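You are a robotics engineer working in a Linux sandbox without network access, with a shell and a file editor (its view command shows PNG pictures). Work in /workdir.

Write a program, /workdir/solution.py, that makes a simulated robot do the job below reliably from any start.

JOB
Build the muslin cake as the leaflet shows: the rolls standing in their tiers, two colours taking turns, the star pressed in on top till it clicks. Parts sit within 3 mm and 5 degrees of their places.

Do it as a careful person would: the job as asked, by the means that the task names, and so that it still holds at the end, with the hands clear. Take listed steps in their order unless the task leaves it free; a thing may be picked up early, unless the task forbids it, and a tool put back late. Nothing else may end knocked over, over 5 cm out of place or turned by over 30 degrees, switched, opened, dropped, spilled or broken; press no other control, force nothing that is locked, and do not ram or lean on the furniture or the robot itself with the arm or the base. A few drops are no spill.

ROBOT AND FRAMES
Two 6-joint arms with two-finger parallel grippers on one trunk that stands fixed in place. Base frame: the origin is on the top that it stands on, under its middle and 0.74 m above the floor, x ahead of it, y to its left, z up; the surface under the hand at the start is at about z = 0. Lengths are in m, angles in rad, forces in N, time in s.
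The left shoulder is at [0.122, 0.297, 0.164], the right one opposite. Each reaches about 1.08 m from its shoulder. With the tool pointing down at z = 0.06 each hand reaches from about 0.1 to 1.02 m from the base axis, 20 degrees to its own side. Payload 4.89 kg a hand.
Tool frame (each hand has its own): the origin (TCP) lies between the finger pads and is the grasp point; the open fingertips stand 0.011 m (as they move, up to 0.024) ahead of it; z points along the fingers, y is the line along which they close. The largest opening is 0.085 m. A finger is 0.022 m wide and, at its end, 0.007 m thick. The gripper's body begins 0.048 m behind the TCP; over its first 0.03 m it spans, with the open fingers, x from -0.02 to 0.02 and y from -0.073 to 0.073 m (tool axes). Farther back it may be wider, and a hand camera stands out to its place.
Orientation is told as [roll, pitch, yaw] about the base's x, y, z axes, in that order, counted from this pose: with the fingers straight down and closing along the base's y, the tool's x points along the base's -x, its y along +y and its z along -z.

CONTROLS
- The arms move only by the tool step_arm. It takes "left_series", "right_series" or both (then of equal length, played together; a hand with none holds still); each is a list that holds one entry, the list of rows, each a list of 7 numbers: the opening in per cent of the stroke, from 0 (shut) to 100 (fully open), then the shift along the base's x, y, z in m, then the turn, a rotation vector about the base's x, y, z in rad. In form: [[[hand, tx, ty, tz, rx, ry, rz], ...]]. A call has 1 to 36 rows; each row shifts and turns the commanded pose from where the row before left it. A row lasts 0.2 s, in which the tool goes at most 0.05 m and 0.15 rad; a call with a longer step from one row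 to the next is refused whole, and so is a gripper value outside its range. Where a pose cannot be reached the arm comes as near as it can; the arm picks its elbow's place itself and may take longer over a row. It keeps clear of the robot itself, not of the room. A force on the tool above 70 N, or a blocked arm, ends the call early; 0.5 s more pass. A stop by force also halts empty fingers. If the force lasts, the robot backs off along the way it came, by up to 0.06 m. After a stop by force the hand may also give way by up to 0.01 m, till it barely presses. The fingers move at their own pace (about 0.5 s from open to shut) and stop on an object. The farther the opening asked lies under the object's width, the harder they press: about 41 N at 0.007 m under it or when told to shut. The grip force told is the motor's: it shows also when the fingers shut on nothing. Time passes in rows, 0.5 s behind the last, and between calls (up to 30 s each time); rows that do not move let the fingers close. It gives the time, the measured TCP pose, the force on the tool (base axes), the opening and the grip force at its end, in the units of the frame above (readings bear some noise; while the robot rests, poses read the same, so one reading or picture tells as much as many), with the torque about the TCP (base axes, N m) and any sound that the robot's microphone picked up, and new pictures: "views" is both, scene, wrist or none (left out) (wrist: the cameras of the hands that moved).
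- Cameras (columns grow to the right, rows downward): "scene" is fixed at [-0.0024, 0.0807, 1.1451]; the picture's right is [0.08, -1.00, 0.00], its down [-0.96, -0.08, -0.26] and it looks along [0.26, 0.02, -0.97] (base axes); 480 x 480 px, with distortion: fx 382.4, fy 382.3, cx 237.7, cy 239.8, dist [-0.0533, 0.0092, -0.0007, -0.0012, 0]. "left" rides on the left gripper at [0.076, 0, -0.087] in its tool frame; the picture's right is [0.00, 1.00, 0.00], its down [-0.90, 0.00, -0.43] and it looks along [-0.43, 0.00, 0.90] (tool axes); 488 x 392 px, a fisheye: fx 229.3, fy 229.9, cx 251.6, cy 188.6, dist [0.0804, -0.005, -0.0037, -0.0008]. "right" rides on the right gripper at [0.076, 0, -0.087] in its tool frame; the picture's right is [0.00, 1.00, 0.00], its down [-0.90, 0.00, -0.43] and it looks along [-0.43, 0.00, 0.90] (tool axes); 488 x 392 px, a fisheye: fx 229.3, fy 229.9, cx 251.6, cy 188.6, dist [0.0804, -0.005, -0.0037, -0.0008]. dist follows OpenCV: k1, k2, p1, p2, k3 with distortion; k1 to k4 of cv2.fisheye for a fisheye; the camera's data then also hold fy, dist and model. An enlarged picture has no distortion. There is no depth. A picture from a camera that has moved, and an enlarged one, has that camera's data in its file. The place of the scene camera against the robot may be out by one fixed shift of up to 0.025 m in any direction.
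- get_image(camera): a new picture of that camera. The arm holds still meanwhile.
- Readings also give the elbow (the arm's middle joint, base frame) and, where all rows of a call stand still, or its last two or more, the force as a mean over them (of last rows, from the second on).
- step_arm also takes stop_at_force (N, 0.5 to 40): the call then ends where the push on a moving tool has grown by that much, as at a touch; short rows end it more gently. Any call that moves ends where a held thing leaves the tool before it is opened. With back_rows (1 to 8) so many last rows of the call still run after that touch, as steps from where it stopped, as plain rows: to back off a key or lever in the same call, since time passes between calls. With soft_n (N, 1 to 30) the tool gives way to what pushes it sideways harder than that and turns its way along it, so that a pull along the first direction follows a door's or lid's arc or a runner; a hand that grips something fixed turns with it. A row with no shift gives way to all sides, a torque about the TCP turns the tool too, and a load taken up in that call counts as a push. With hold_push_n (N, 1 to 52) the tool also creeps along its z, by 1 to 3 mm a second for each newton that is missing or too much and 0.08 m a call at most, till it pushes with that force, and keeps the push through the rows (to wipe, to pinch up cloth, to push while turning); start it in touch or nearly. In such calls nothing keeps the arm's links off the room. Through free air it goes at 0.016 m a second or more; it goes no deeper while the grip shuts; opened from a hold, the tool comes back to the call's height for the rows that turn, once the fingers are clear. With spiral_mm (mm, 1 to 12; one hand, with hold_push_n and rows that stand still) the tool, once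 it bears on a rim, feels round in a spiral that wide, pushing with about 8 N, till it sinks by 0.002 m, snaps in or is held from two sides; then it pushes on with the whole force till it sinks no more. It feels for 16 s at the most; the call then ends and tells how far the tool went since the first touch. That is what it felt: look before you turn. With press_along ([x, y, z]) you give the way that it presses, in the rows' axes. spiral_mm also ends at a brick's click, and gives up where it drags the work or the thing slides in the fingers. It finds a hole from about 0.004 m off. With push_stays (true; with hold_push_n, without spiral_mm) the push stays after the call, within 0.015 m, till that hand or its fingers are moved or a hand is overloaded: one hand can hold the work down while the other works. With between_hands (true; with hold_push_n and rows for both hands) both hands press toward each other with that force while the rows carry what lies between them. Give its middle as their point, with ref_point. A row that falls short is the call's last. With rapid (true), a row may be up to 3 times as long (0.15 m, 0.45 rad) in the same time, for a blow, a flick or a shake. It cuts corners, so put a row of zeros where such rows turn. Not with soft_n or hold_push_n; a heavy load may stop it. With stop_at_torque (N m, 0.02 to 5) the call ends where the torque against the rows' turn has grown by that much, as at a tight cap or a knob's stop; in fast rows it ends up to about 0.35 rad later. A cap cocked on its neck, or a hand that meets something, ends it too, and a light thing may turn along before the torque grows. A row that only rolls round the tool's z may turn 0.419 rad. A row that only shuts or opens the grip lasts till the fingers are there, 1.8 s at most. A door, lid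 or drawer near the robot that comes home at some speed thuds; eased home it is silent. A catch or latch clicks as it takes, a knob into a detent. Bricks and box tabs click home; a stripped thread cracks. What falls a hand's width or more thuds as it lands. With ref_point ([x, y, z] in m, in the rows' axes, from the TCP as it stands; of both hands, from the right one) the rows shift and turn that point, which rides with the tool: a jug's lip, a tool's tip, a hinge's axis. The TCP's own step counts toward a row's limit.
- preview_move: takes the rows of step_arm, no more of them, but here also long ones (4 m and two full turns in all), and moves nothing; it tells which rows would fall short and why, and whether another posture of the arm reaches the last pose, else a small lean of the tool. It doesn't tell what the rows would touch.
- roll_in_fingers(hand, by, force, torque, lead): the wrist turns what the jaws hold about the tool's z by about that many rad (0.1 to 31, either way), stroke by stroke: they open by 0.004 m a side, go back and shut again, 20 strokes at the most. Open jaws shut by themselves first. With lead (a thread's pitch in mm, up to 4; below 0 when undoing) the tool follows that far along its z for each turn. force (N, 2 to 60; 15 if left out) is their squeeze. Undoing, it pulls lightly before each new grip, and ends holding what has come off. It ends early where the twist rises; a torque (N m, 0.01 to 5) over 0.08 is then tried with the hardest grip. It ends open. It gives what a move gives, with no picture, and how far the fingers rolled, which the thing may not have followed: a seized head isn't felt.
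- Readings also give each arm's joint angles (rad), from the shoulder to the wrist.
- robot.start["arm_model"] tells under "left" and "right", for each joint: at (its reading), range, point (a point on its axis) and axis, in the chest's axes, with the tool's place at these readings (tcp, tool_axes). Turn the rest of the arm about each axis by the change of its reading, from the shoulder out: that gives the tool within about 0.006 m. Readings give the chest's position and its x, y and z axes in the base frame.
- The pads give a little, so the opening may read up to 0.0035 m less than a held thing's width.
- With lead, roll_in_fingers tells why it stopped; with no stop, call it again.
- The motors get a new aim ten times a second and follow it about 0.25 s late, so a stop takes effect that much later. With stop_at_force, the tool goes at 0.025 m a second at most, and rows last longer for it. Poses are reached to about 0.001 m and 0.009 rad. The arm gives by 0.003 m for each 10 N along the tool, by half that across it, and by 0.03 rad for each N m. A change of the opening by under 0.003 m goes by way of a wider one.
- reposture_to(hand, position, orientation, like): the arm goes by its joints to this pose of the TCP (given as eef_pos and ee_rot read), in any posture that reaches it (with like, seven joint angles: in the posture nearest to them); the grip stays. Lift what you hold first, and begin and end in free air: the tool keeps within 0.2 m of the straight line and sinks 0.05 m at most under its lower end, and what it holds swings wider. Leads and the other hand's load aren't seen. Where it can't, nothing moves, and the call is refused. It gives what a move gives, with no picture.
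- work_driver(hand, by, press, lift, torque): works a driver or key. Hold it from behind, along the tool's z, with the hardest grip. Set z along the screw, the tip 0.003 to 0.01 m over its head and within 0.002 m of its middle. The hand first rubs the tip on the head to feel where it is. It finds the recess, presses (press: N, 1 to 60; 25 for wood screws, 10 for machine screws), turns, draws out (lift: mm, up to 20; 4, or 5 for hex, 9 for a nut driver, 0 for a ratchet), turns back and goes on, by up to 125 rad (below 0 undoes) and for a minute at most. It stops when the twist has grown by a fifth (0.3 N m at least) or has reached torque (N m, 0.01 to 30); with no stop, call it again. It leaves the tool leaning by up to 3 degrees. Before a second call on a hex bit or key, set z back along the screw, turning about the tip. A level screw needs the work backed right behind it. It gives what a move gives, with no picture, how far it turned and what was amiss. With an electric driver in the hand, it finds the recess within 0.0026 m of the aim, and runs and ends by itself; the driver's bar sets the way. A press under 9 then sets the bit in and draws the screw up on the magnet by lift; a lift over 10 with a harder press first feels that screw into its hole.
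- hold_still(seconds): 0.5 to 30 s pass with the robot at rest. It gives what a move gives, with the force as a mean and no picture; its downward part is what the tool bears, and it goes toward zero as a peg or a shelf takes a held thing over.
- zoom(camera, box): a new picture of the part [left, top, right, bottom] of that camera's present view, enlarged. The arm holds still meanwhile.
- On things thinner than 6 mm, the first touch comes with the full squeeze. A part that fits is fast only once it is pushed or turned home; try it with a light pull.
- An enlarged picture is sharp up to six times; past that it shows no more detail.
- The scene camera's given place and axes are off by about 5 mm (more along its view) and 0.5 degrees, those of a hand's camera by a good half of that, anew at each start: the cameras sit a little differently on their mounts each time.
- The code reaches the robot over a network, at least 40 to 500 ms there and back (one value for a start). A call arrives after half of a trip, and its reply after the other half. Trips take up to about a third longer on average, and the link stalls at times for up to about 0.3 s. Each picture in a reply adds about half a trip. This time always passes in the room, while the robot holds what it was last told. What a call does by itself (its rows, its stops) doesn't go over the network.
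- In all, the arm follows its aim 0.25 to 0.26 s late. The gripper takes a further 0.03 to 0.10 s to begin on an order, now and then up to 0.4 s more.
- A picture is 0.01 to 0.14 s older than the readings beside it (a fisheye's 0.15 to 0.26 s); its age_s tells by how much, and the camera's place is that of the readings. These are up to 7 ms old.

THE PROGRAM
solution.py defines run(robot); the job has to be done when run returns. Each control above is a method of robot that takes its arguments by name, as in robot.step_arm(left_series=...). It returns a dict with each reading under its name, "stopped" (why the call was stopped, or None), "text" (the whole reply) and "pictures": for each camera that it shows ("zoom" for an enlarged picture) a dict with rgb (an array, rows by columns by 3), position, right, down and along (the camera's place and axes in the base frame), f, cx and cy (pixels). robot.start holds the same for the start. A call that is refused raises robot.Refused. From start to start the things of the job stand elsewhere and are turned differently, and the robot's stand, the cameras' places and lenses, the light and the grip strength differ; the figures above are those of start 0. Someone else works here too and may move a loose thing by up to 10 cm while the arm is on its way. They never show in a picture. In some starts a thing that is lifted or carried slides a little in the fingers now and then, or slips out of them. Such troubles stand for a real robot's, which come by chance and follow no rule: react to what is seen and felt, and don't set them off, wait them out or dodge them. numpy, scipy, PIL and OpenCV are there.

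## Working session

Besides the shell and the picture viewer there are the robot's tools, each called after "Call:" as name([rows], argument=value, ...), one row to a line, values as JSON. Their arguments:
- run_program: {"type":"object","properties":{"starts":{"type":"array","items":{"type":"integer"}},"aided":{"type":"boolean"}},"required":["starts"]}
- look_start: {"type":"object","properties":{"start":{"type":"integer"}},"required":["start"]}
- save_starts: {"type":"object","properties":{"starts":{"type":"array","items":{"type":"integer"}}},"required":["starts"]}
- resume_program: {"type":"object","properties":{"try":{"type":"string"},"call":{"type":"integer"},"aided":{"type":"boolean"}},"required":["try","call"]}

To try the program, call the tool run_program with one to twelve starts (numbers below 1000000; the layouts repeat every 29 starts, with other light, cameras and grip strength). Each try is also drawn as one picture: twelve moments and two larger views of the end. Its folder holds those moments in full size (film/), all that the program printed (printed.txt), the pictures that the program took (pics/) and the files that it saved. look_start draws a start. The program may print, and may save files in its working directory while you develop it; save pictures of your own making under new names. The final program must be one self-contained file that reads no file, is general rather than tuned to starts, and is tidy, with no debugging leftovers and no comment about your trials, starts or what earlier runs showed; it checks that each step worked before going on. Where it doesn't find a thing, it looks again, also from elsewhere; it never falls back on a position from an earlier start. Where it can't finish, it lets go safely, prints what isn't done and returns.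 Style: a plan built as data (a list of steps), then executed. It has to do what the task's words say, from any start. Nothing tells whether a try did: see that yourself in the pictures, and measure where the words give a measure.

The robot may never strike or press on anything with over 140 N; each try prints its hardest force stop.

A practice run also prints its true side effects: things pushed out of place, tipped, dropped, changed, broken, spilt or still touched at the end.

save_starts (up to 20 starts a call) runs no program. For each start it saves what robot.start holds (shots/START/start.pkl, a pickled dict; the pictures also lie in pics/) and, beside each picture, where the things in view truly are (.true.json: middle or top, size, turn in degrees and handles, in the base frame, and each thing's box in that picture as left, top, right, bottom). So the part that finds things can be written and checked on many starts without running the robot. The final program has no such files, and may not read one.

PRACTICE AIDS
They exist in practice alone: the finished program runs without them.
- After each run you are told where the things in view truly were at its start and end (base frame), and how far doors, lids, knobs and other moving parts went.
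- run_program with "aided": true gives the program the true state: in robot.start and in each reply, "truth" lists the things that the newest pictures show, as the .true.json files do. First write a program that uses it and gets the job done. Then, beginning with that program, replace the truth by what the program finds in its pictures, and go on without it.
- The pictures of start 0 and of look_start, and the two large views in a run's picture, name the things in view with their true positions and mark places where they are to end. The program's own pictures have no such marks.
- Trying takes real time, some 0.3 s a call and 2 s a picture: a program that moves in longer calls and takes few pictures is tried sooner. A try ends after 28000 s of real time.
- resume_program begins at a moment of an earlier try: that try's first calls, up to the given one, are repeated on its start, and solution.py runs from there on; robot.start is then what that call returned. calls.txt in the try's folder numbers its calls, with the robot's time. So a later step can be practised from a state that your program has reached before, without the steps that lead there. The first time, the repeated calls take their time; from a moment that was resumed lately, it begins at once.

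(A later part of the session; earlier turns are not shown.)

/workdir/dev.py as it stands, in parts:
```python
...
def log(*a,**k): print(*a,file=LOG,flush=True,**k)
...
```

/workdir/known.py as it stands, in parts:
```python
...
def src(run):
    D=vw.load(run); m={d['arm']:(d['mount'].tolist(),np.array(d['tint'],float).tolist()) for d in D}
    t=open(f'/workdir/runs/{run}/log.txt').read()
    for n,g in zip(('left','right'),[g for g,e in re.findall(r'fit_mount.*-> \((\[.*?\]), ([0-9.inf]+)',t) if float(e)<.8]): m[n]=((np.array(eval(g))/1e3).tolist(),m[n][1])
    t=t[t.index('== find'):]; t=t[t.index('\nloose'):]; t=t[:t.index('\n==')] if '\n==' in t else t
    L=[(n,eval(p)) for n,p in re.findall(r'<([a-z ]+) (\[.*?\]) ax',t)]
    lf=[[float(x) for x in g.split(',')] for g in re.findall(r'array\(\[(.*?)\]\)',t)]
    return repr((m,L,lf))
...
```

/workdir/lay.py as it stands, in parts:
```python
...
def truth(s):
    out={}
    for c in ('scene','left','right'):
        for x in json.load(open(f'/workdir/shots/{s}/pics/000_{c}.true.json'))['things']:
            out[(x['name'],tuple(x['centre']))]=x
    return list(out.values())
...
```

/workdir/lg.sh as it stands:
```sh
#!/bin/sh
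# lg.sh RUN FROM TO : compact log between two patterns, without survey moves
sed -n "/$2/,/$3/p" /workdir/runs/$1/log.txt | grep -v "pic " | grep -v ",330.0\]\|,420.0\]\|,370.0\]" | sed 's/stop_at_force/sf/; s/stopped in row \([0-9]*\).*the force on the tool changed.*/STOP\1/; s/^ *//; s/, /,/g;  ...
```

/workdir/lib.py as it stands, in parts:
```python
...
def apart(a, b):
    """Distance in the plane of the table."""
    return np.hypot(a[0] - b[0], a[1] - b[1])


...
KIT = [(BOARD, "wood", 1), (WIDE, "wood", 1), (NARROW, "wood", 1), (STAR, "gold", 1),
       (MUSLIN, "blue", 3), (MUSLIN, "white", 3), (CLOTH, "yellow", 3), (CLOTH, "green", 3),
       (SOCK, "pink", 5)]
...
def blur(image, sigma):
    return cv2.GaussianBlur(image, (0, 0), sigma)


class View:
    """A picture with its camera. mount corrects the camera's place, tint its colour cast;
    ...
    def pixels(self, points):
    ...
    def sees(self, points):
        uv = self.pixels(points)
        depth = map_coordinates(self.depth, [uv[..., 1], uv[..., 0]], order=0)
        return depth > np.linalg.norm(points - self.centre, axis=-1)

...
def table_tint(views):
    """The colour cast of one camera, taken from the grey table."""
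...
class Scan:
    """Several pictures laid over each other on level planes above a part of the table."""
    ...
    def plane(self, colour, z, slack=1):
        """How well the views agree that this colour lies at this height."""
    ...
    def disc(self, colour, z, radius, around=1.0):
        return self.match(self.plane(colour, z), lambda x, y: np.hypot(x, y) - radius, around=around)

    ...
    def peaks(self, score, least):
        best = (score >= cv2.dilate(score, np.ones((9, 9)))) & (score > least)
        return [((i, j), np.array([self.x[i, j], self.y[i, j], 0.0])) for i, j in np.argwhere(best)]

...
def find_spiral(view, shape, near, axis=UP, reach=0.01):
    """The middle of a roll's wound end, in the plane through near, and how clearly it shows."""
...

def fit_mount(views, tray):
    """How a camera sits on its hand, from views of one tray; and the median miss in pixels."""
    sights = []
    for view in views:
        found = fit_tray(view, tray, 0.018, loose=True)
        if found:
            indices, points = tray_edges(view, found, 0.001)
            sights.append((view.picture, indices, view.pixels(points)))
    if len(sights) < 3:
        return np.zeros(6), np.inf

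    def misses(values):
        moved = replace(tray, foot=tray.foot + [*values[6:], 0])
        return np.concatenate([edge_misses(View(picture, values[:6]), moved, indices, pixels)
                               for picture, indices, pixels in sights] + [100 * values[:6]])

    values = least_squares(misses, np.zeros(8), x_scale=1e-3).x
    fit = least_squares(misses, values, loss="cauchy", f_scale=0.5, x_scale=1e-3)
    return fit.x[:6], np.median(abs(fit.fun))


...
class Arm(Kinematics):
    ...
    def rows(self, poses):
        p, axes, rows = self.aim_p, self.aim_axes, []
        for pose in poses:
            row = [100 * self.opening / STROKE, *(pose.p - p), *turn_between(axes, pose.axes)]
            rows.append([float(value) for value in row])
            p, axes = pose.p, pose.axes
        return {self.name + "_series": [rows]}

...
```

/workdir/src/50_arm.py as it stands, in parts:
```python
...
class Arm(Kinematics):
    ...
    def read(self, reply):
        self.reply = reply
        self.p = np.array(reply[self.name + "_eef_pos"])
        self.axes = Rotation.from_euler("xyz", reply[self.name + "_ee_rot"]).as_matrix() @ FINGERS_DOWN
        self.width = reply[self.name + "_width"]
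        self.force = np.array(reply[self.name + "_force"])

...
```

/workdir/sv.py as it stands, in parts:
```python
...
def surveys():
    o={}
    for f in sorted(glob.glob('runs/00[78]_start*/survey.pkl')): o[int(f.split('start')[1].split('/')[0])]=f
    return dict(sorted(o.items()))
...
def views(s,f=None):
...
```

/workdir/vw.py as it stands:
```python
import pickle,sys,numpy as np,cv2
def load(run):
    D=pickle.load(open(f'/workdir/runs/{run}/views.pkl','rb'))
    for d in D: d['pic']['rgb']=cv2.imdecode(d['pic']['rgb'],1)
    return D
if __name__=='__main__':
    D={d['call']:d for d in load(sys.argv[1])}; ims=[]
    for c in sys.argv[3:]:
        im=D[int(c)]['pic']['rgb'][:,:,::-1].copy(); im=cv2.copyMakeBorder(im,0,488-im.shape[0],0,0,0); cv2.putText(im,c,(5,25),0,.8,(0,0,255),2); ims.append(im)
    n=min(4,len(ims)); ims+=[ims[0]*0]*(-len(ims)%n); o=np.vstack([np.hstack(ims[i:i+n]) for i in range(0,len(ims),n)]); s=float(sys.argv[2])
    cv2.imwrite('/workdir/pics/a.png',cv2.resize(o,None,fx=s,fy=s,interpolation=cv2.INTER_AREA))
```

View /workdir/pics/a.png

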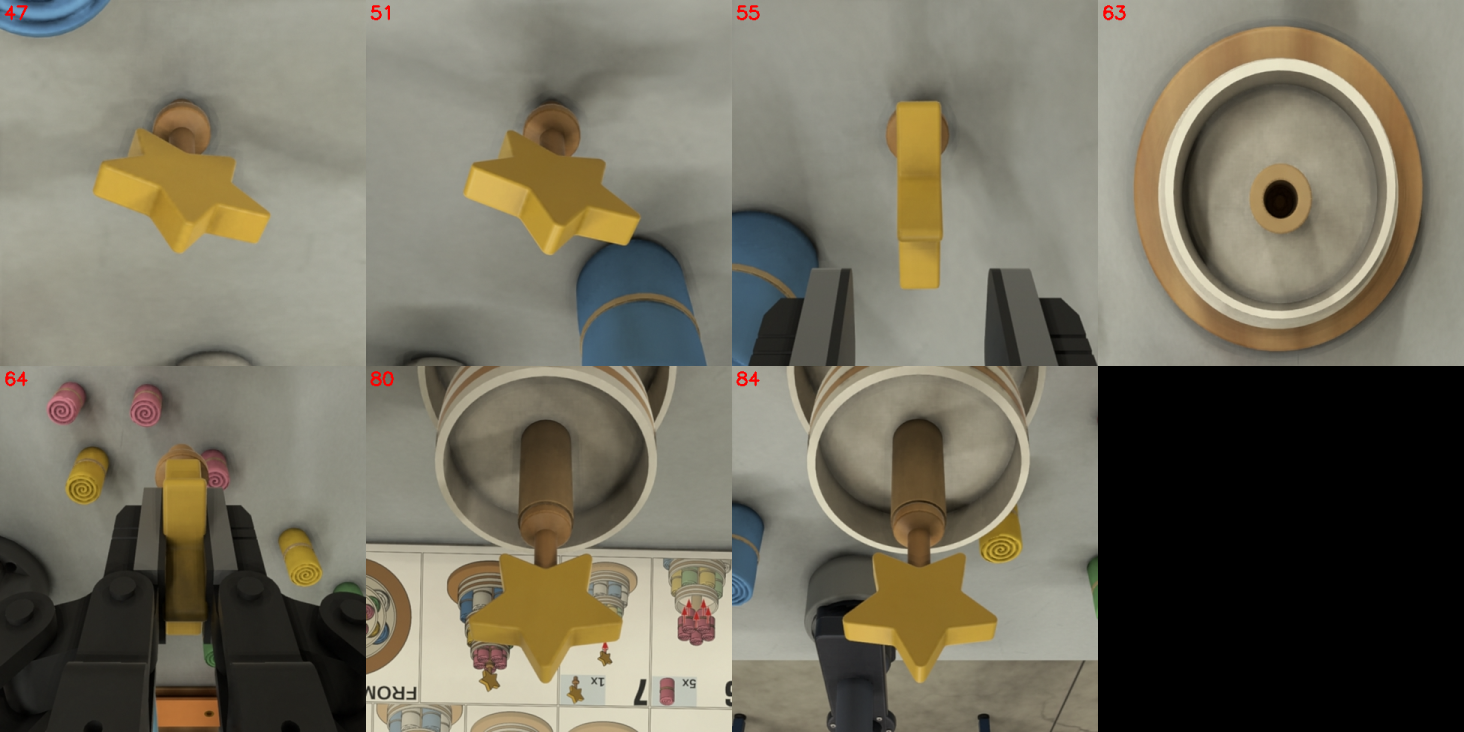

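```bash
cd /workdir
cat > t_bias.py <<'E'
import re,sys,numpy as np,collections
G=collections.defaultdict(list)
for run in sys.argv[1:]:
    k=0
    for l in open(f'runs/{run}/log.txt'):
        if l.startswith('=='): k=0; st=l
        if 'choose' in l: k=0
        m=re.search(r'(fit_\w+) <([a-z ]+) \[(.*?)\].*T\[(.*?)\] cam\[(.*?)\]',l)
        if m and 'None' not in l and ('stand' in st or 'put' in st):
            z=float(m[3].split(',')[2]); name=m[2].split()[-1]
            if m[1]=='fit_roll':
                kind=['hover','hand','placed'][k] if k<3 else 'x'; k+=1
                if kind=='hover' and z>1: kind='x'
            else: kind='tray%d'%round(z/50); name=m[2]
            G[run,name,kind].append(eval(m[5])+(eval(m[4])[2],))
for k,v in sorted(G.items()):
    v=np.array(v); v=v[np.abs(v).max(1)<10]
    if len(v): print(k,len(v),np.round(v.mean(0),2),np.round(v.std(0),2))
E
python3 t_bias.py 014_start12 014_start2; grep -c "STOP\|stopped" runs/014_start12/log.txt; ./lg.sh 014_start12 "== stand muslin 2" "SETBACK" 190 | tail -45
```

```text
('014_start12', 'board', 'tray0') 8 [0.85 0.09 0.  ] [0.75 0.81 0.  ]
('014_start12', 'cloth', 'hand') 6 [-1.48  0.4   0.02] [0.4  0.4  0.44]
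('014_start12', 'cloth', 'hover') 6 [-1.13  0.02  0.  ] [0.66 0.55 0.  ]
('014_start12', 'cloth', 'placed') 6 [-0.67  0.17 -1.  ] [0.51 0.69 0.  ]
('014_start12', 'muslin', 'hand') 7 [-2.19  0.06  1.23] [1.49 0.55 2.17]
('014_start12', 'muslin', 'hover') 8 [-0.36 -0.01 -0.5 ] [1.13 0.47 0.  ]
('014_start12', 'muslin', 'placed') 7 [-0.56  0.04 -0.5 ] [1.11 0.74 0.  ]
('014_start12', 'muslin', 'x') 1 [-0.5 -1.  -0.5] [0. 0. 0.]
('014_start12', 'narrow tier', 'tray0') 1 [-1.3  0.2  0. ] [0. 0. 0.]
('014_start12', 'narrow tier', 'tray3') 6 [ 0.13  0.08 -1.  ] [0.67 0.48 0.  ]
('014_start12', 'narrow tier', 'tray4') 1 [ 0.4  0.1 -1.3] [0. 0. 0.]
('014_start12', 'sock', 'hand') 1 [-0.1  0.4  0. ] [0. 0. 0.]
('014_start12', 'sock', 'hover') 1 [-0.2  0.4  0. ] [0. 0. 0.]
('014_start12', 'sock', 'placed') 1 [ 0.7  0.5 -1. ] [0. 0. 0.]
('014_start12', 'wide tier', 'tray0') 1 [0.2 0.1 0.3] [0. 0. 0.]
('014_start12', 'wide tier', 'tray2') 8 [ 0.04  0.28 -0.7 ] [0.72 0.62 0.  ]
('014_start12', 'wide tier', 'tray3') 1 [ 0.2 -0.2 -0.8] [0. 0. 0.]
('014_start2', 'board', 'tray0') 7 [-0.06  0.37  0.  ] [0.52 0.37 0.  ]
('014_start2', 'cloth', 'hand') 6 [-0.88 -0.07  0.07] [0.56 0.6  0.36]
('014_start2', 'cloth', 'hover') 6 [-0.48  0.02  0.  ] [0.35 0.42 0.  ]
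('014_start2', 'cloth', 'placed') 6 [-0.18  0.25 -1.  ] [0.68 0.62 0.  ]
('014_start2', 'muslin', 'hand') 6 [-1.12  0.58  0.3 ] [0.64 0.27 0.36]
('014_start2', 'muslin', 'hover') 6 [-0.27  0.2  -0.5 ] [0.45 0.36 0.  ]
('014_start2', 'muslin', 'placed') 6 [-0.6   0.12 -0.5 ] [0.57 0.38 0.  ]
('014_start2', 'narrow tier', 'tray0') 1 [-0.5 -0.2  0. ] [0. 0. 0.]
('014_start2', 'narrow tier', 'tray3') 6 [ 0.08  0.17 -1.  ] [0.46 0.33 0.  ]
('014_start2', 'narrow tier', 'tray4') 1 [-0.4  0.3 -1.3] [0. 0. 0.]
('014_start2', 'sock', 'hand') 1 [-1.4  0.   0.1] [0. 0. 0.]
('014_start2', 'sock', 'hover') 1 [-1.  -0.7  0. ] [0. 0. 0.]
('014_start2', 'sock', 'placed') 1 [-0.3  0.  -1. ] [0. 0. 0.]
('014_start2', 'wide tier', 'tray0') 1 [-0.8  0.4  0.3] [0. 0. 0.]
('014_start2', 'wide tier', 'tray2') 8 [-0.08  0.4  -0.7 ] [0.36 0.3  0.  ]
('014_start2', 'wide tier', 'tray3') 1 [-0.3  0.5 -0.2] [0. 0. 0.]
36
== stand muslin 2 (white) in the board clock 64.4 11.6 cpu 2 wall 43
choose -> (<white muslin [357.8,100.6,0.0] s1.00>,M(11.4,left,park[181.4,-843.8,420.0],P([357.8,104.6,72.6],1.57,0.00),(1.53,0.004))) 0.5s 
mv 43 l 11 P([357.8,104.6,129.2],1.57,0.00) err [-0.7,1.2,2.1] [-4,0,3] F [0.1,-1.0,0.7] w 58.0   
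fit_roll <white muslin [357.8,100.6,0.0] s1.00> -> <white muslin [358.0,100.4,0.0] s0.85> 0.1s T[-0.0,0.4,-0.5] cam[0.4,0.0] tilt 0 yaw -102.0
mv 45 l 3 P([358.0,104.4,103.2],1.57,0.00) err [-0.5,0.2,1.2] [-4,0,3] F [-0.2,-0.3,0.2] w 58.0   
mv 46 l 8 P([358.0,104.4,72.6],1.57,0.00) err [0.2,1.2,0.6] [-4,-2,3] F [0.3,-1.4,-1.0] w 58.0 sf   
mv 47 l 1 P([358.0,104.4,72.6],1.57,0.00) err [0.2,1.1,0.9] [-4,-2,3] F [0.0,-1.2,0.1] w 43.4   
mv 48 l 3 P([358.0,104.4,84.6],1.57,0.00) err [-1.1,-0.0,-0.0] [-4,-2,3] F [0.0,-0.3,-0.8] w 43.4   
mv 49 l 5 P([358.0,104.4,141.2],1.57,0.00) err [0.0,-0.4,-1.4] [-4,-2,3] F [0.1,-0.2,-0.7] w 43.4   
mv 51 l 9 P([425.6,-1.7,227.5],1.53,0.00) err [-1.6,2.8,-0.4] [1,-2,-3] F [-0.1,-0.8,-0.5] w 43.4   
fit_tray <board [422.8,-65.3,0.0] s1.00> -> <board [422.4,-65.3,0.0] s1.00> 0.5s T[0.4,1.7,0.0] cam[1.7,-0.3] tilt 0 yaw 96.0
fit_roll <white muslin [423.9,-3.9,153.6] ax[-0.1,-0.1] s1.00> -> <white muslin [423.4,-9.3,153.6] ax[-0.1,-0.1] s0.69> 0.0s T[-0.7,-5.3,6.1] cam[-5.4,0.4] tilt 0 yaw -104.0
mv 54 l 5 P([445.4,-12.4,179.5],1.53,0.00) err [0.0,-0.2,-0.5] [0,-2,-2] F [0.1,0.0,-0.9] w 43.4   
mv 55 l 17 P([445.4,-12.4,135.0],1.53,0.00) err [0.9,-0.3,0.8] [0,-2,-2] F [0.3,0.4,0.3] w 43.4 sf soft_n STOP17
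mv 56 l 1 P([445.2,-15.8,132.5],1.53,0.00) err [0.8,1.1,3.2] [11,-7,0] F [0.1,3.6,6.3] w 43.4   
mv 57 l 1 P([443.9,-17.6,132.5],1.53,0.00) err [1.3,1.2,2.9] [11,-9,0] F [0.9,2.7,6.5] w 43.4   
mv 58 l 1 P([443.4,-17.7,132.5],1.53,0.00) err [1.4,1.4,2.9] [7,-12,-2] F [2.0,1.0,5.5] w 43.4   
mv 59 l 15 P([444.8,-16.3,95.6],1.52,-0.00) err [0.2,-1.0,39.5] [-4,-5,4] F [-0.2,0.3,-0.8] w 43.4 sf soft_n STOP3
mv 60 l 1 P([444.8,-16.5,132.5],1.53,0.00) err [0.2,-0.5,2.4] [0,-9,0] F [-0.5,-0.6,4.6] w 43.4   
mv 61 l 1 P([444.0,-16.1,132.5],1.53,0.00) err [0.9,-0.7,2.5] [0,-9,0] F [0.5,-1.4,2.8] w 43.4   
mv 62 l 1 P([443.4,-15.9,132.5],1.53,0.00) err [1.0,-0.7,2.5] [-1,-12,0] F [0.8,-1.2,3.5] w 43.4   
mv 63 l 15 P([443.4,-15.9,93.0],1.53,0.00) err [1.2,-0.6,42.1] [0,-11,0] F [0.5,-0.5,1.2] w 43.4 sf soft_n STOP3
mv 64 l 1 P([445.2,-15.8,132.5],1.53,0.00) err [-0.3,-0.7,2.6] [1,-5,0] F [0.4,0.9,4.4] w 43.4   
mv 65 l 1 P([445.1,-15.3,132.5],1.53,0.00) err [-0.2,-0.6,2.6] [-5,-7,-2] F [0.6,-1.3,4.1] w 43.4   
mv 66 l 15 P([445.1,-15.3,92.8],1.53,0.00) err [-0.3,-0.6,42.4] [-5,-7,-2] F [-0.5,-1.6,1.4] w 43.4 sf soft_n STOP2
mv 67 l 1 P([444.4,-17.2,132.5],1.53,0.00) err [0.1,0.6,2.6] [0,-5,2] F [1.7,0.8,4.4] w 43.4   
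mv 68 l 1 P([443.9,-17.8,132.5],1.53,0.00) err [0.5,1.1,2.6] [0,-5,1] F [1.3,1.1,4.3] w 43.4   
mv 69 l 1 P([443.6,-18.1,132.5],1.53,0.00) err [0.9,0.6,2.6] [6,-4,2] F [0.9,1.7,4.4] w 43.4   
mv 70 l 15 P([443.6,-18.1,93.0],1.53,0.00) err [0.8,0.3,41.9] [4,-5,2] F [0.3,0.2,0.9] w 43.4 sf soft_n STOP3
mv 71 l 1 P([444.0,-17.9,132.5],1.53,0.00) err [0.3,-0.1,2.3] [4,-5,2] F [1.6,1.4,4.2] w 43.4   
mv 72 l 1 P([443.3,-18.1,132.5],1.53,0.00) err [0.8,0.2,2.2] [4,-5,2] F [1.4,1.4,4.8] w 43.4   
mv 73 l 15 P([443.3,-18.1,93.3],1.53,0.00) err [0.6,-0.1,41.3] [6,-5,2] F [0.2,-0.3,2.3] w 43.4 sf soft_n STOP3
!! SETBACK ('the white muslin did not go down into its place',)
```

```bash
cd /workdir && cat > t_slide.py <<'E'
import sys,vw
from lib import *
for run in sys.argv[1:]:
    last=None;out=[]
    for d in vw.load(run):
        if not d['load'] or not d.get('truth'): continue
        name,col,foot,axis=d['load']; sh=[s for s,_,_ in KIT if s.name==name][0]
        mid=d['p']+d['axes']@(foot+axis*sh.height/2)
        x=min(d['truth'],key=lambda x:np.linalg.norm(x['centre']-mid)); e=(x['centre']-mid)@d['axes']
        if np.linalg.norm(e)<.03 and last!=(name,tuple(foot)): out.append(f"{d['call']} {name[:6]} {np.round(e*1e3,1).tolist()} t{x['tilt']}")
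        last=(name,tuple(foot))
    print(run,' | '.join(out))
E
python3 t_slide.py 014_start12 014_start2 014_start4; grep -n "SETBACK\|^==" runs/014_start12/log.txt | cut -c1-110; grep "fit_roll\|fit_star" runs/014_start2/log.txt | tail -3 | cut -c1-200; tail -12 runs/014_start2/log.txt | cut -c1-200
```

```text
014_start12 17 muslin [-0.5, -0.2, 2.3] t0 | 52 muslin [0.0, -0.2, 6.1] t0 | 277 muslin [1.3, 0.6, 0.4] t0 | 306 muslin [-0.8, 0.0, 0.4] t0 | 329 muslin [-1.8, -0.8, -0.8] t0 | 351 muslin [-2.7, -0.4, -0.6] t0 | 671 muslin [-0.4, -0.3, -0.2] t0 | 702 wide t [0.4, -0.4, -0.1] t0 | 724 face c [-0.2, 0.2, 0.4] t0 | 752 face c [-0.3, -0.2, 0.2] t0 | 779 face c [-1.1, -0.4, 0.3] t0 | 806 face c [-1.2, -0.2, 0.4] t0 | 832 face c [-1.6, -0.2, -0.6] t1 | 854 face c [-1.5, 0.4, -0.6] t1 | 876 narrow [-0.8, 0.2, 0.6] t0 | 925 sock [0.6, -0.3, 0.0] t0
014_start2 19 muslin [-0.8, 0.3, 0.3] t0 | 45 muslin [-0.0, 0.2, 1.0] t0 | 69 muslin [-0.5, -0.2, -0.6] t0 | 94 muslin [0.1, -0.1, -0.1] t0 | 122 muslin [-0.3, -0.4, 0.2] t0 | 145 muslin [-0.2, -0.6, 0.0] t0 | 169 wide t [0.3, 0.4, -0.1] t0 | 192 face c [-0.1, 0.4, -0.3] t0 | 216 face c [-0.1, -0.2, 0.5] t1 | 241 face c [0.1, 0.7, -0.1] t0 | 265 face c [-1.1, 0.2, -0.3] t1 | 287 face c [-0.1, 0.5, 0.6] t0 | 313 face c [-1.8, -0.1, -0.0] t0 | 336 narrow [-1.7, -0.1, 0.5] t0 | 442 sock [-1.6, 0.3, 0.1] t0
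014_start4 17 wide t [0.5, -0.1, -0.5] t0 | 36 narrow [-0.6, 0.7, -0.6] t0
3:== stand muslin 1 (blue) in the board clock 6.5 11.6 cpu 1 wall 6
42:== stand muslin 2 (white) in the board clock 64.4 11.6 cpu 2 wall 43
77:!! SETBACK ('the white muslin did not go down into its place',)
223:== stand muslin 3 (blue) in the board clock 379.1 463.4 cpu 50 wall 343
251:== stand muslin 4 (white) in the board clock 513.4 473.4 cpu 51 wall 380
276:== stand muslin 5 (blue) in the board clock 549.4 473.4 cpu 53 wall 407
302:== stand muslin 6 (white) in the board clock 586.7 473.4 cpu 54 wall 437
303:!! SETBACK ('no white muslin is in sight and reach',)
400:!! SETBACK ('no white muslin is in sight and reach',)
504:== put the wide tier on the peg clock 1106.7 1052.8 cpu 126 wall 889
529:== stand face cloth 1 (yellow) in the wide tier clock 1138.9 1052.8 cpu 127 wall 920
561:== stand face cloth 2 (green) in the wide tier clock 1178.4 1052.8 cpu 128 wall 953
588:== stand face cloth 3 (yellow) in the wide tier clock 1213.7 1052.8 cpu 130 wall 980
616:== stand face cloth 4 (green) in the wide tier clock 1264.5 1220.5 cpu 132 wall 1018
643:== stand face cloth 5 (yellow) in the wide tier clock 1310.6 1270.9 cpu 133 wall 1050
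670:== stand face cloth 6 (green) in the wide tier clock 1321.8 1357.2 cpu 134 wall 1081
695:== put the narrow tier on the peg clock 1321.8 1389.3 cpu 135 wall 1103
721:== stand sock 1 (pink) in the narrow tier clock 1321.8 1420.0 cpu 137 wall 1124
749:== stand sock 2 (pink) in the narrow tier clock 1321.8 1455.5 cpu 138 wall 1146
775:== stand sock 3 (pink) in the narrow tier clock 1321.8 1489.2 cpu 139 wall 1171
805:== stand sock 4 (pink) in the narrow tier clock 1321.8 1526.4 cpu 140 wall 1196
837:== stand sock 5 (pink) in the narrow tier clock 1580.8 1537.3 cpu 142 wall 1226
887:== press the star in clock 1697.2 1685.0 cpu 148 wall 1297
916:== take the hands clear clock 1749.2 1685.0 cpu 149 wall 1345
  fit_roll <pink sock [325.0, -470.0, 0.0] ax[0.0, 0.0] s1.00> -> <pink sock [324.5, -470.7, 0.0] ax[0.0, 0.0] s0.92> 0.0s T[-18.5, -400.7, -40.0] cam[382.3, -121.4] tilt 0 yaw -71.0 rolled muslin [0.
  fit_roll <pink sock [340.0, -91.6, 248.4] ax[-0.1, -0.1] s1.00> -> <pink sock [339.7, -91.4, 248.4] ax[-0.1, -0.1] s0.78> 0.1s T[39.6, -48.4, 80.4] cam[58.5, 22.2] tilt 0 yaw 14.0 rolled sock [0.027
  fit_roll <pink sock [327.9, -51.7, 167.0] ax[0.0, 0.0] s0.78> -> <pink sock [327.6, -51.7, 167.0] ax[0.0, 0.0] s0.92> 0.1s T[7.6, -22.7, -0.0] cam[23.9, 0.4] tilt 0 yaw 4.0 narrow cake tier [0.084, 
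    pic 474 right zoom
  fit_roll <pink sock [327.9, -51.7, 167.0] ax[0.0, 0.0] s0.78> -> <pink sock [327.6, -51.7, 167.0] ax[0.0, 0.0] s0.92> 0.1s T[7.6, -22.7, -0.0] cam[23.9, 0.4] tilt 0 yaw 4.0 narrow cake tier [0.084, 
Traceback (most recent call last):
  File "solution.py", line 1766, in run
    try: _run(Counting(robot))
         ~~~~^^^^^^^^^^^^^^^^^
  File "solution.py", line 1695, in run
    star=[t for t in R.loose if t.shape is STAR][0]; f=B.lookout.standing(star); star.foot,star.yaw=f.foot,f.yaw
                                                                                                    ^^^^^^
AttributeError: 'NoneType' object has no attribute 'foot'

end cpu 22 wall 648
```

```bash
cd /workdir && cat > t_depth.py <<'E'
import sys,vw
from lib import *
for run in sys.argv[1:]:
    last=None
    for d in vw.load(run):
        if not d['load'] or not d.get('truth'): continue
        name,col,foot,axis=d['load']; sh=[s for s,_,_ in KIT if s.name==name][0]
        if not isinstance(sh,Roll) or d['pic']['f']<900: continue
        v=View(d['pic'],d['mount'],d['tint'],d['robot']); ax=d['axes']@axis
        top=d['p']+d['axes']@(foot+axis*sh.height)
        x=min(d['truth'],key=lambda x:np.linalg.norm(x['centre']-(top-ax*sh.height/2))); tt=x['centre']+ax*sh.height/2
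        if np.linalg.norm(tt-top)>.02: continue
        p,s=find_spiral(v,sh,top,ax,.008)
        if s<.4: continue
        ray=(p-v.centre)/((v.centre-p)@ax); ds=np.arange(-6,14,1.)/1e3
        S=np.array([find_spiral(v,sh,p+ray*k,ax,.0015)[1] for k in ds]); i=S.argmax(); w=slice(max(i-3,0),i+4); c=np.polyfit(ds[w],S[w],2); best=-c[1]/2/c[0]
        print(d['call'],d['arm'][0],name[:4],col[:3],'true slide %.1f best-true %.1f'%((top-tt)@ax*1e3,(best-(top-tt)@ax)*1e3),'S %.2f %.2f %.2f'%(S[max(i-4,0)],S[i],S[min(i+4,19)]),end=' | ')
E
python3 t_depth.py 014_start12 014_start2; echo; grep -n "muslin" runs/012_start12/log.txt | head -20 | cut -c1-170;  sed -n 303,504p runs/014_start12/log.txt | grep "fit_" | cut -c1-230
```

```text
672 l musl whi true slide -0.2 best-true 2.0 S 0.80 0.86 0.84 | 725 l face yel true slide 0.4 best-true 2.1 S 0.84 0.84 0.81 | 753 l face gre true slide 0.2 best-true 0.2 S 0.81 0.85 0.84 | 780 l face yel true slide 0.3 best-true 0.3 S 0.78 0.80 0.79 | 807 l face gre true slide 0.4 best-true -1.3 S 0.81 0.86 0.84 | 833 r face yel true slide -0.6 best-true 3.9 S 0.87 0.88 0.86 | 855 r face gre true slide -0.6 best-true 4.1 S 0.83 0.83 0.82 | 926 r sock pin true slide 0.0 best-true -1.2 S 0.82 0.85 0.84 | 146 l musl whi true slide 0.0 best-true 1.0 S 0.79 0.83 0.80 | 193 l face yel true slide -0.3 best-true 0.8 S 0.81 0.86 0.84 | 217 l face gre true slide 0.5 best-true 0.5 S 0.80 0.84 0.84 | 242 l face yel true slide -0.1 best-true -0.1 S 0.80 0.86 0.86 | 266 l face gre true slide -0.3 best-true 2.0 S 0.83 0.84 0.82 | 288 l face yel true slide 0.6 best-true 1.7 S 0.78 0.80 0.79 | 314 r face gre true slide -0.0 best-true -0.2 S 0.80 0.81 0.81 | 443 r sock pin true slide 0.1 best-true 1.0 S 0.85 0.86 0.83 | 
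108:  fit_roll <white muslin [92.5, 192.5, 0.0] ax[0.0, 0.0] s0.56> -> <white muslin [88.7, 192.3, 0.0] ax[0.0, 0.0] s0.84> 0.1s
111:  fit_roll <white muslin [580.0, 160.0, 0.0] ax[0.0, 0.0] s0.34> -> None 0.0s
114:  fit_roll <white muslin [365.0, 95.0, 0.0] ax[0.0, 0.0] s0.32> -> <white muslin [357.8, 100.6, 0.0] ax[0.0, 0.0] s0.88> 0.0s
117:  fit_roll <white muslin [-110.0, -1080.0, 0.0] ax[0.0, 0.0] s0.31> -> None 0.0s
120:  fit_roll <white muslin [555.0, -237.5, 0.0] ax[0.0, 0.0] s0.29> -> None 0.0s
123:  fit_roll <white muslin [-45.0, -360.0, 0.0] ax[0.0, 0.0] s0.28> -> None 0.0s
126:  fit_lying_roll <white muslin [543.1, 153.5, 22.0] ax[56.4, 9.9] s0.34> -> None 0.7s
129:  fit_lying_roll <white muslin [543.1, 153.5, 22.0] ax[56.4, 9.9] s0.34> -> None 0.7s
132:  fit_lying_roll <white muslin [543.1, 153.5, 22.0] ax[56.4, 9.9] s0.34> -> None 0.9s
135:  fit_lying_roll <white muslin [-110.0, -1080.0, 0.0] ax[0.0, 0.0] s0.31> -> None 0.9s
138:  fit_lying_roll <white muslin [-110.0, -1080.0, 0.0] ax[0.0, 0.0] s0.31> -> None 0.8s
141:  fit_lying_roll <white muslin [-110.0, -1080.0, 0.0] ax[0.0, 0.0] s0.31> -> None 0.9s
144:  fit_lying_roll <white muslin [583.7, -261.6, 22.0] ax[-43.9, 36.8] s0.29> -> None 0.7s
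147:  fit_lying_roll <white muslin [583.7, -261.6, 22.0] ax[-43.9, 36.8] s0.29> -> None 0.8s
150:  fit_lying_roll <white muslin [583.7, -261.6, 22.0] ax[-43.9, 36.8] s0.29> -> None 0.7s
153:  fit_lying_roll <white muslin [-45.0, -360.0, 0.0] ax[0.0, 0.0] s0.28> -> None 0.6s
156:  fit_lying_roll <white muslin [-45.0, -360.0, 0.0] ax[0.0, 0.0] s0.28> -> None 0.7s
159:  fit_lying_roll <white muslin [-45.0, -360.0, 0.0] ax[0.0, 0.0] s0.28> -> None 0.8s
163:   <blue muslin [252.5, 295.0, 0.0] ax[0.0, 0.0] s0.80>
164:   <blue muslin [172.5, -37.5, 0.0] ax[0.0, 0.0] s0.79>
  fit_star <star [480.0, 160.0, 0.0] ax[0.0, 0.0] s0.53> -> <star [479.5, 158.9, -0.3] ax[0.0, 0.0] s0.90> 0.7s T[99.5, 51.9, 1.2] cam[-99.2, -52.5] tilt 0 yaw -104.0 rolled muslin [0.044, 0.044, 0.075]
  fit_roll <white muslin [582.5, 160.0, 0.0] ax[0.0, 0.0] s0.35> -> None 0.0s T[-5.5, -132.0, -2.5] cam[4.8, 132.0] tilt 0 yaw -61.0 wide cake tier [0.111, 0.111, 0.08]
  fit_roll <white muslin [-110.0, -1080.0, 0.0] ax[0.0, 0.0] s0.34> -> None 0.0s T[-519.0, -574.0, 8.5] cam[573.1, -520.0] tilt 0 yaw 91.0 rolled face cloth [0.033, 0.033, 0.058]
  fit_roll <white muslin [607.5, 172.5, 0.0] ax[0.0, 0.0] s0.31> -> None 0.0s T[19.5, -119.5, -2.5] cam[121.1, 0.4] tilt 0 yaw -61.0 wide cake tier [0.111, 0.111, 0.08]
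  fit_roll <white muslin [672.5, -722.5, 0.0] ax[0.0, 0.0] s0.31> -> None 0.0s T[263.5, -216.5, 8.5] cam[318.8, 121.2] tilt 0 yaw 91.0 rolled face cloth [0.033, 0.033, 0.058]
  fit_lying_roll <white muslin [545.6, 153.5, 22.0] ax[56.4, 9.9] s0.35> -> None 0.9s T[-5.5, -132.0, -18.0] cam[-6.1, -132.0] tilt 0 yaw -61.0 wide cake tier [0.111, 0.111, 0.08]
  fit_lying_roll <white muslin [545.6, 153.5, 22.0] ax[56.4, 9.9] s0.35> -> None 0.9s T[-5.5, -132.0, -18.0] cam[110.9, -71.8] tilt 0 yaw -61.0 wide cake tier [0.111, 0.111, 0.08]
  fit_lying_roll <white muslin [545.6, 153.5, 22.0] ax[56.4, 9.9] s0.35> -> None 0.9s T[-5.5, -132.0, -18.0] cam[-71.2, -111.3] tilt 0 yaw -61.0 wide cake tier [0.111, 0.111, 0.08]
  fit_lying_roll <white muslin [-110.0, -1080.0, 0.0] ax[0.0, 0.0] s0.34> -> None 0.8s T[-519.0, -574.0, 8.5] cam[-522.9, -570.5] tilt 0 yaw 91.0 rolled face cloth [0.033, 0.033, 0.058]
  fit_lying_roll <white muslin [-110.0, -1080.0, 0.0] ax[0.0, 0.0] s0.34> -> None 0.8s T[-519.0, -574.0, 8.5] cam[521.8, 571.4] tilt 0 yaw 91.0 rolled face cloth [0.033, 0.033, 0.058]
  fit_lying_roll <white muslin [-110.0, -1080.0, 0.0] ax[0.0, 0.0] s0.34> -> None 0.9s T[-519.0, -574.0, 8.5] cam[-569.3, 524.2] tilt 0 yaw 91.0 rolled face cloth [0.033, 0.033, 0.058]
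  fit_lying_roll <white muslin [607.5, 172.5, 0.0] ax[0.0, 0.0] s0.31> -> None 0.8s T[19.5, -119.5, -2.5] cam[18.8, -119.6] tilt 0 yaw -61.0 wide cake tier [0.111, 0.111, 0.08]
  fit_lying_roll <white muslin [607.5, 172.5, 0.0] ax[0.0, 0.0] s0.31> -> None 0.7s T[19.5, -119.5, -2.5] cam[113.0, -43.6] tilt 0 yaw -61.0 wide cake tier [0.111, 0.111, 0.08]
  fit_lying_roll <white muslin [607.5, 172.5, 0.0] ax[0.0, 0.0] s0.31> -> None 0.9s T[19.5, -119.5, -2.5] cam[-43.6, -113.0] tilt 0 yaw -61.0 wide cake tier [0.111, 0.111, 0.08]
  fit_star <star [477.5, 160.0, 0.0] ax[0.0, 0.0] s0.45> -> <star [479.2, 159.0, -0.5] ax[0.0, 0.0] s0.91> 0.7s T[99.2, 52.0, 1.0] cam[-99.3, -51.7] tilt 0 yaw -104.0 rolled muslin [0.044, 0.044, 0.075]
  fit_roll <white muslin [-110.0, -1080.0, 0.0] ax[0.0, 0.0] s0.33> -> None 0.0s T[-519.0, -574.0, 8.5] cam[510.4, 581.7] tilt 0 yaw 91.0 rolled face cloth [0.033, 0.033, 0.058]
  fit_roll <white muslin [582.5, 160.0, 0.0] ax[0.0, 0.0] s0.30> -> None 0.0s T[-5.5, -132.0, -2.5] cam[4.4, 132.0] tilt 0 yaw -61.0 wide cake tier [0.111, 0.111, 0.08]
  fit_roll <white muslin [610.0, 172.5, 0.0] ax[0.0, 0.0] s0.30> -> None 0.1s T[22.0, -119.5, -2.5] cam[102.8, 64.8] tilt 0 yaw -61.0 wide cake tier [0.111, 0.111, 0.08]
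  fit_roll <white muslin [395.0, 107.5, 0.0] ax[0.0, 0.0] s0.29> -> <white muslin [379.9, 108.2, 0.0] ax[0.0, 0.0] s0.79> 0.0s T[-0.1, 1.2, -0.5] cam[1.2, 0.1] tilt 0 yaw -104.0
  fit_roll <white muslin [379.9, 108.2, 0.0] ax[0.0, 0.0] s0.79> -> <white muslin [380.5, 107.1, 0.0] ax[0.0, 0.0] s0.84> 0.1s T[0.5, 0.1, -0.5] cam[-0.1, -0.5] tilt 0 yaw -104.0
  fit_tray <board [424.7, -68.9, 0.0] ax[0.0, 0.0] s1.00> -> <board [424.3, -68.0, 0.0] ax[0.0, 0.0] s0.99> 0.1s T[-0.7, 1.0, 0.0] cam[1.2, 0.1] tilt 0 yaw 96.0
  fit_roll <white muslin [394.0, -16.5, 153.3] ax[0.0, 0.0] s0.79> -> <white muslin [394.5, -16.3, 153.3] ax[0.0, 0.0] s0.84> 0.1s T[0.5, -0.3, -0.2] cam[-0.5, -0.3] tilt 0 yaw -104.0
  fit_roll <white muslin [447.0, -107.4, 24.0] ax[0.0, 0.0] s0.84> -> <white muslin [446.4, -106.3, 24.0] ax[0.0, 0.0] s0.84> 0.0s T[0.4, -0.3, -0.5] cam[-0.5, -0.1] tilt 0 yaw -103.0
```

```bash
cd /workdir && cat > t_crop.py <<'E'
import sys,vw
from lib import *
run=sys.argv[1]; pts=eval(sys.argv[2]); lo,hi=map(int,sys.argv[3:5]); rows=[]
D=[d for d in vw.load(run) if lo<=d['call']<=hi and d['pic'].get('model')=='fisheye']
for p in pts:
    p=np.array(p)/1000; ims=[]
    V=sorted([View(d['pic'],d['mount'],d['tint'],d['robot']) for d in D],key=lambda v:np.linalg.norm(v.centre-p))
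    for v in [v for v in V if v.sees(p[None])[0]][:9]:
        u=v.pixels(p); im=cv2.getRectSubPix(v.rgb,(50,50),tuple(map(float,u))); im=cv2.resize(im,(150,150),interpolation=cv2.INTER_CUBIC)[:,:,::-1].copy()
        cv2.putText(im,'%.2f'%np.linalg.norm(v.centre-p),(2,12),0,.45,(0,0,255),1); ims.append(im)
    rows.append(np.hstack(ims+[np.zeros((150,150,3),np.uint8)]*(9-len(ims))))
cv2.imwrite('pics/a.png',np.vstack(rows))
E
python3 t_crop.py 012_start12 "[(396,448,60),(358,100,60),(88,191,60)]" 0 130; cat t_scan.py
```

```text
from sv import *
import time
out=[]
for s in [int(a) for a in sys.argv[1:]] or surveys():
    t=time.time(); V=views(s); sc=Scan(V,(-.12,-.8),(.75,1.15)); F=sc.things(); t1=time.time()-t; L=sc.leaflets(); T=truth(s)
    print('==',s,round(t1),round(time.time()-t),np.round(L,3).tolist())
    for sh,c,n in KIT:
        o=[]
        for x in [x for x in F if x.shape is sh and x.colour==c][:n+3]:
            e=min(apart(x.middle,y['centre']) for y in T); o.append('%.2f%s%s'%(x.score,'' if x.upright else 'L','(%d)'%(e*1e3) if e<.02 else '[%.2f,%.2f]'%tuple(x.middle[:2]) if sh not in(SOCK,) else ''))
        print('  ',c,sh.name[:4],' '.join(o[:n]),'|',' '.join(o[n:]))
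```

View /workdir/pics/a.png

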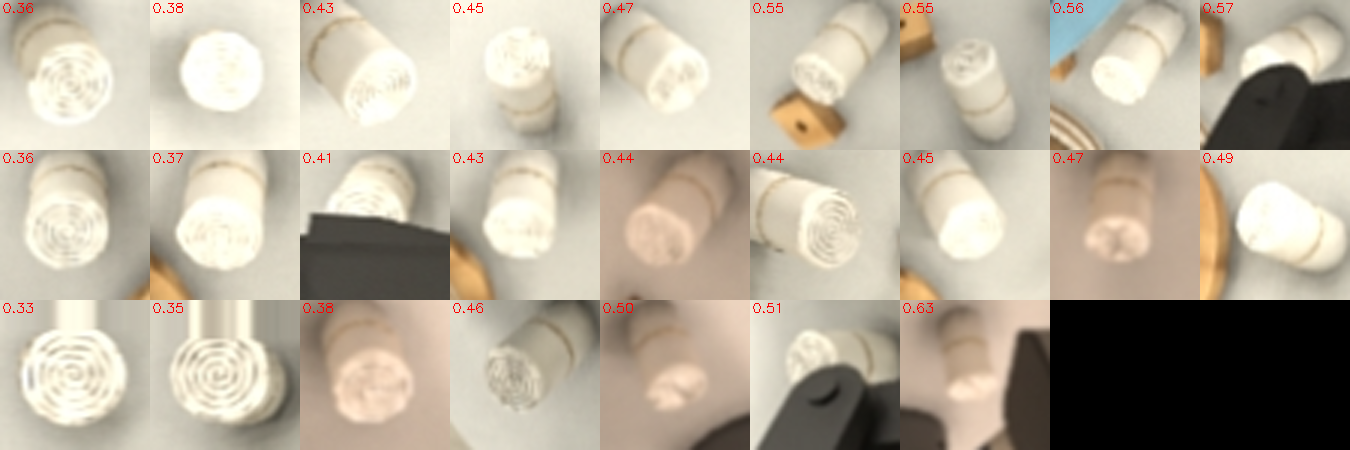

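```bash
cd /workdir && cat > bench.py <<'E'
from sv import *
import vw,re
def run_views(run,lo=0,hi=None):
    t=open(f'runs/{run}/log.txt').read()
    if hi is None:
        t=t[:t.index('fit_mount')] if 'fit_mount' in t else t; hi=int(re.findall(r'pic (\d+) \w+ wide',t)[-1])
    D=[d for d in vw.load(run) if lo<=d['call']<=hi and d['pic'].get('model')=='fisheye']
    ms=[np.array(eval(g))/1e3 for g,e in re.findall(r'fit_mount.*-> \((\[.*?\]), ([0-9.inf]+)',open(f'runs/{run}/log.txt').read()) if float(e)<.8]
    V=[View(d['pic'],dict(zip(('left','right'),ms)).get(d['arm'],d['mount']),robot=d['robot']) for d in D]
    for n in('left','right'):
        mine=[v for v,d in zip(V,D) if d['arm']==n]; t=table_tint(mine)
        for v in mine: v.tint=t
    return V
def sets():
    for s in surveys(): yield s,views(s)
    for r in ['012_start2','012_start4','012_start12']: yield int(r.split('start')[1]),run_views(r)
E
cat > t_white.py <<'E'
from bench import *
old=View.likeness
def lk(self,colour):
    angle,strength=self.chroma
    if colour=='bright':
        plain = np.clip(2.5 - cv2.dilate(blur(strength, 1), np.ones((2, 2))) / 0.1, 0, 1)
        grey=self.rgb.mean(2).astype(np.uint8); ground=np.log(cv2.medianBlur(grey,61)+8.)
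        return plain*np.clip((cv2.dilate(self.light,np.ones((2,2)))-ground)/.12,0,1)
    if colour=='both': return np.maximum(lk(self,'bright'),old(self,'white'))
    if colour=='mean': return np.clip(.7*(lk(self,'bright')+old(self,'white')),0,1)
    return old(self,colour)
View.likeness=lk
for s,V in sets():
    sc=Scan(V,(-.12,-.8),(.7,1.15)); T=[y['centre'] for y in truth(s) if 'muslin' in y['name']]; busy=sc.plane('clutter',.01)
    blue=[p for _,p in sc.peaks(sc.disc('blue',.075,.02),.4)]; W=[t for t in T if all(apart(t,b)>.02 for b in blue)]
    print(s,end=' ')
    for c in('white','bright','both','mean'):
        S=sc.disc(c,.075,.02); P=[]
        for at,p in sc.peaks(S,.1):
            d=np.hypot(sc.x-p[0],sc.y-p[1])-.022; P.append((S[at]-.7*max(busy[(d>.01)&(d<.035)].mean()-.15,0),p))
        tp=[max([v for v,p in P if apart(p,w)<.012] or [0]) for w in W]; fp=sorted([v for v,p in P if all(apart(p,w)>.03 for w in W) and p[0]<.56])[::-1][:2]
        print('|',c,' '.join('%.2f'%v for v in sorted(tp)),'/',' '.join('%.2f'%v for v in fp),end=' ')
    print(flush=True)
E
time python3 t_white.py
```

```text
0 | white 0.36 0.43 0.49 / 0.41 0.40 | bright 0.61 0.66 0.67 / 0.46 0.43 | both 0.46 0.53 0.65 / 0.40 0.40 | mean 0.52 0.62 0.70 / 0.38 0.35 
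1 | white 0.50 0.57 0.57 / 0.48 0.44 | bright 0.21 0.39 0.70 / 0.42 0.41 | both 0.49 0.51 0.61 / 0.47 0.44 | mean 0.47 0.60 0.61 / 0.38 0.32 
8 | white 0.48 0.51 0.58 / 0.42 0.40 | bright 0.31 0.77 0.81 / 0.47 0.46 | both 0.42 0.43 0.50 / 0.44 0.43 | mean 0.48 0.53 0.60 / 0.38 0.37 
10 | white 0.36 0.52 0.63 / 0.41 0.38 | bright 0.60 0.72 0.74 / 0.43 0.43 | both 0.33 0.52 0.63 / 0.41 0.40 | mean 0.40 0.64 0.65 / 0.35 0.33 
12 | white 0.36 0.44 0.49 / 0.40 0.40 | bright 0.42 0.57 0.76 / 0.44 0.43 | both 0.50 0.55 0.55 / 0.40 0.37 | mean 0.56 0.60 0.61 / 0.32 0.32 
14 | white 0.49 0.50 0.51 / 0.39 0.38 | bright 0.66 0.78 0.81 / 0.44 0.41 | both 0.49 0.52 0.58 / 0.39 0.36 | mean 0.55 0.62 0.67 / 0.33 0.32 
16 | white 0.55 0.58 0.66 / 0.38 0.36 | bright 0.66 0.75 0.75 / 0.44 0.41 | both 0.51 0.55 0.61 / 0.40 0.35 | mean 0.57 0.65 0.69 / 0.33 0.30 
18 | white 0.41 0.45 0.47 / 0.42 0.40 | bright 0.00 0.26 0.32 / 0.42 0.41 | both 0.41 0.45 0.50 / 0.45 0.43 | mean 0.27 0.40 0.51 / 0.41 0.34 
19 | white 0.34 0.37 0.44 / 0.40 0.38 | bright 0.64 0.72 0.76 / 0.43 0.42 | both 0.51 0.52 0.61 / 0.41 0.41 | mean 0.55 0.56 0.67 / 0.38 0.36 
2 | white 0.44 0.54 0.62 / 0.34 0.33 | bright 0.71 0.71 0.73 / 0.43 0.41 | both 0.45 0.58 0.61 / 0.36 0.34 | mean 0.53 0.68 0.69 / 0.32 0.30 
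4 | white 0.51 0.52 0.69 / 0.44 0.42 | bright 0.57 0.74 0.80 / 0.50 0.48 | both 0.48 0.50 0.58 / 0.46 0.43 | mean 0.59 0.61 0.65 / 0.43 0.37 
12 | white 0.00 0.32 0.56 / 0.42 0.34 | bright 0.40 0.65 0.79 / 0.39 0.38 | both 0.35 0.54 0.54 / 0.36 0.31 | mean 0.46 0.56 0.62 / 0.28 0.28 
real	1m35.965s
user	1m12.933s
sys	0m21.300s
```

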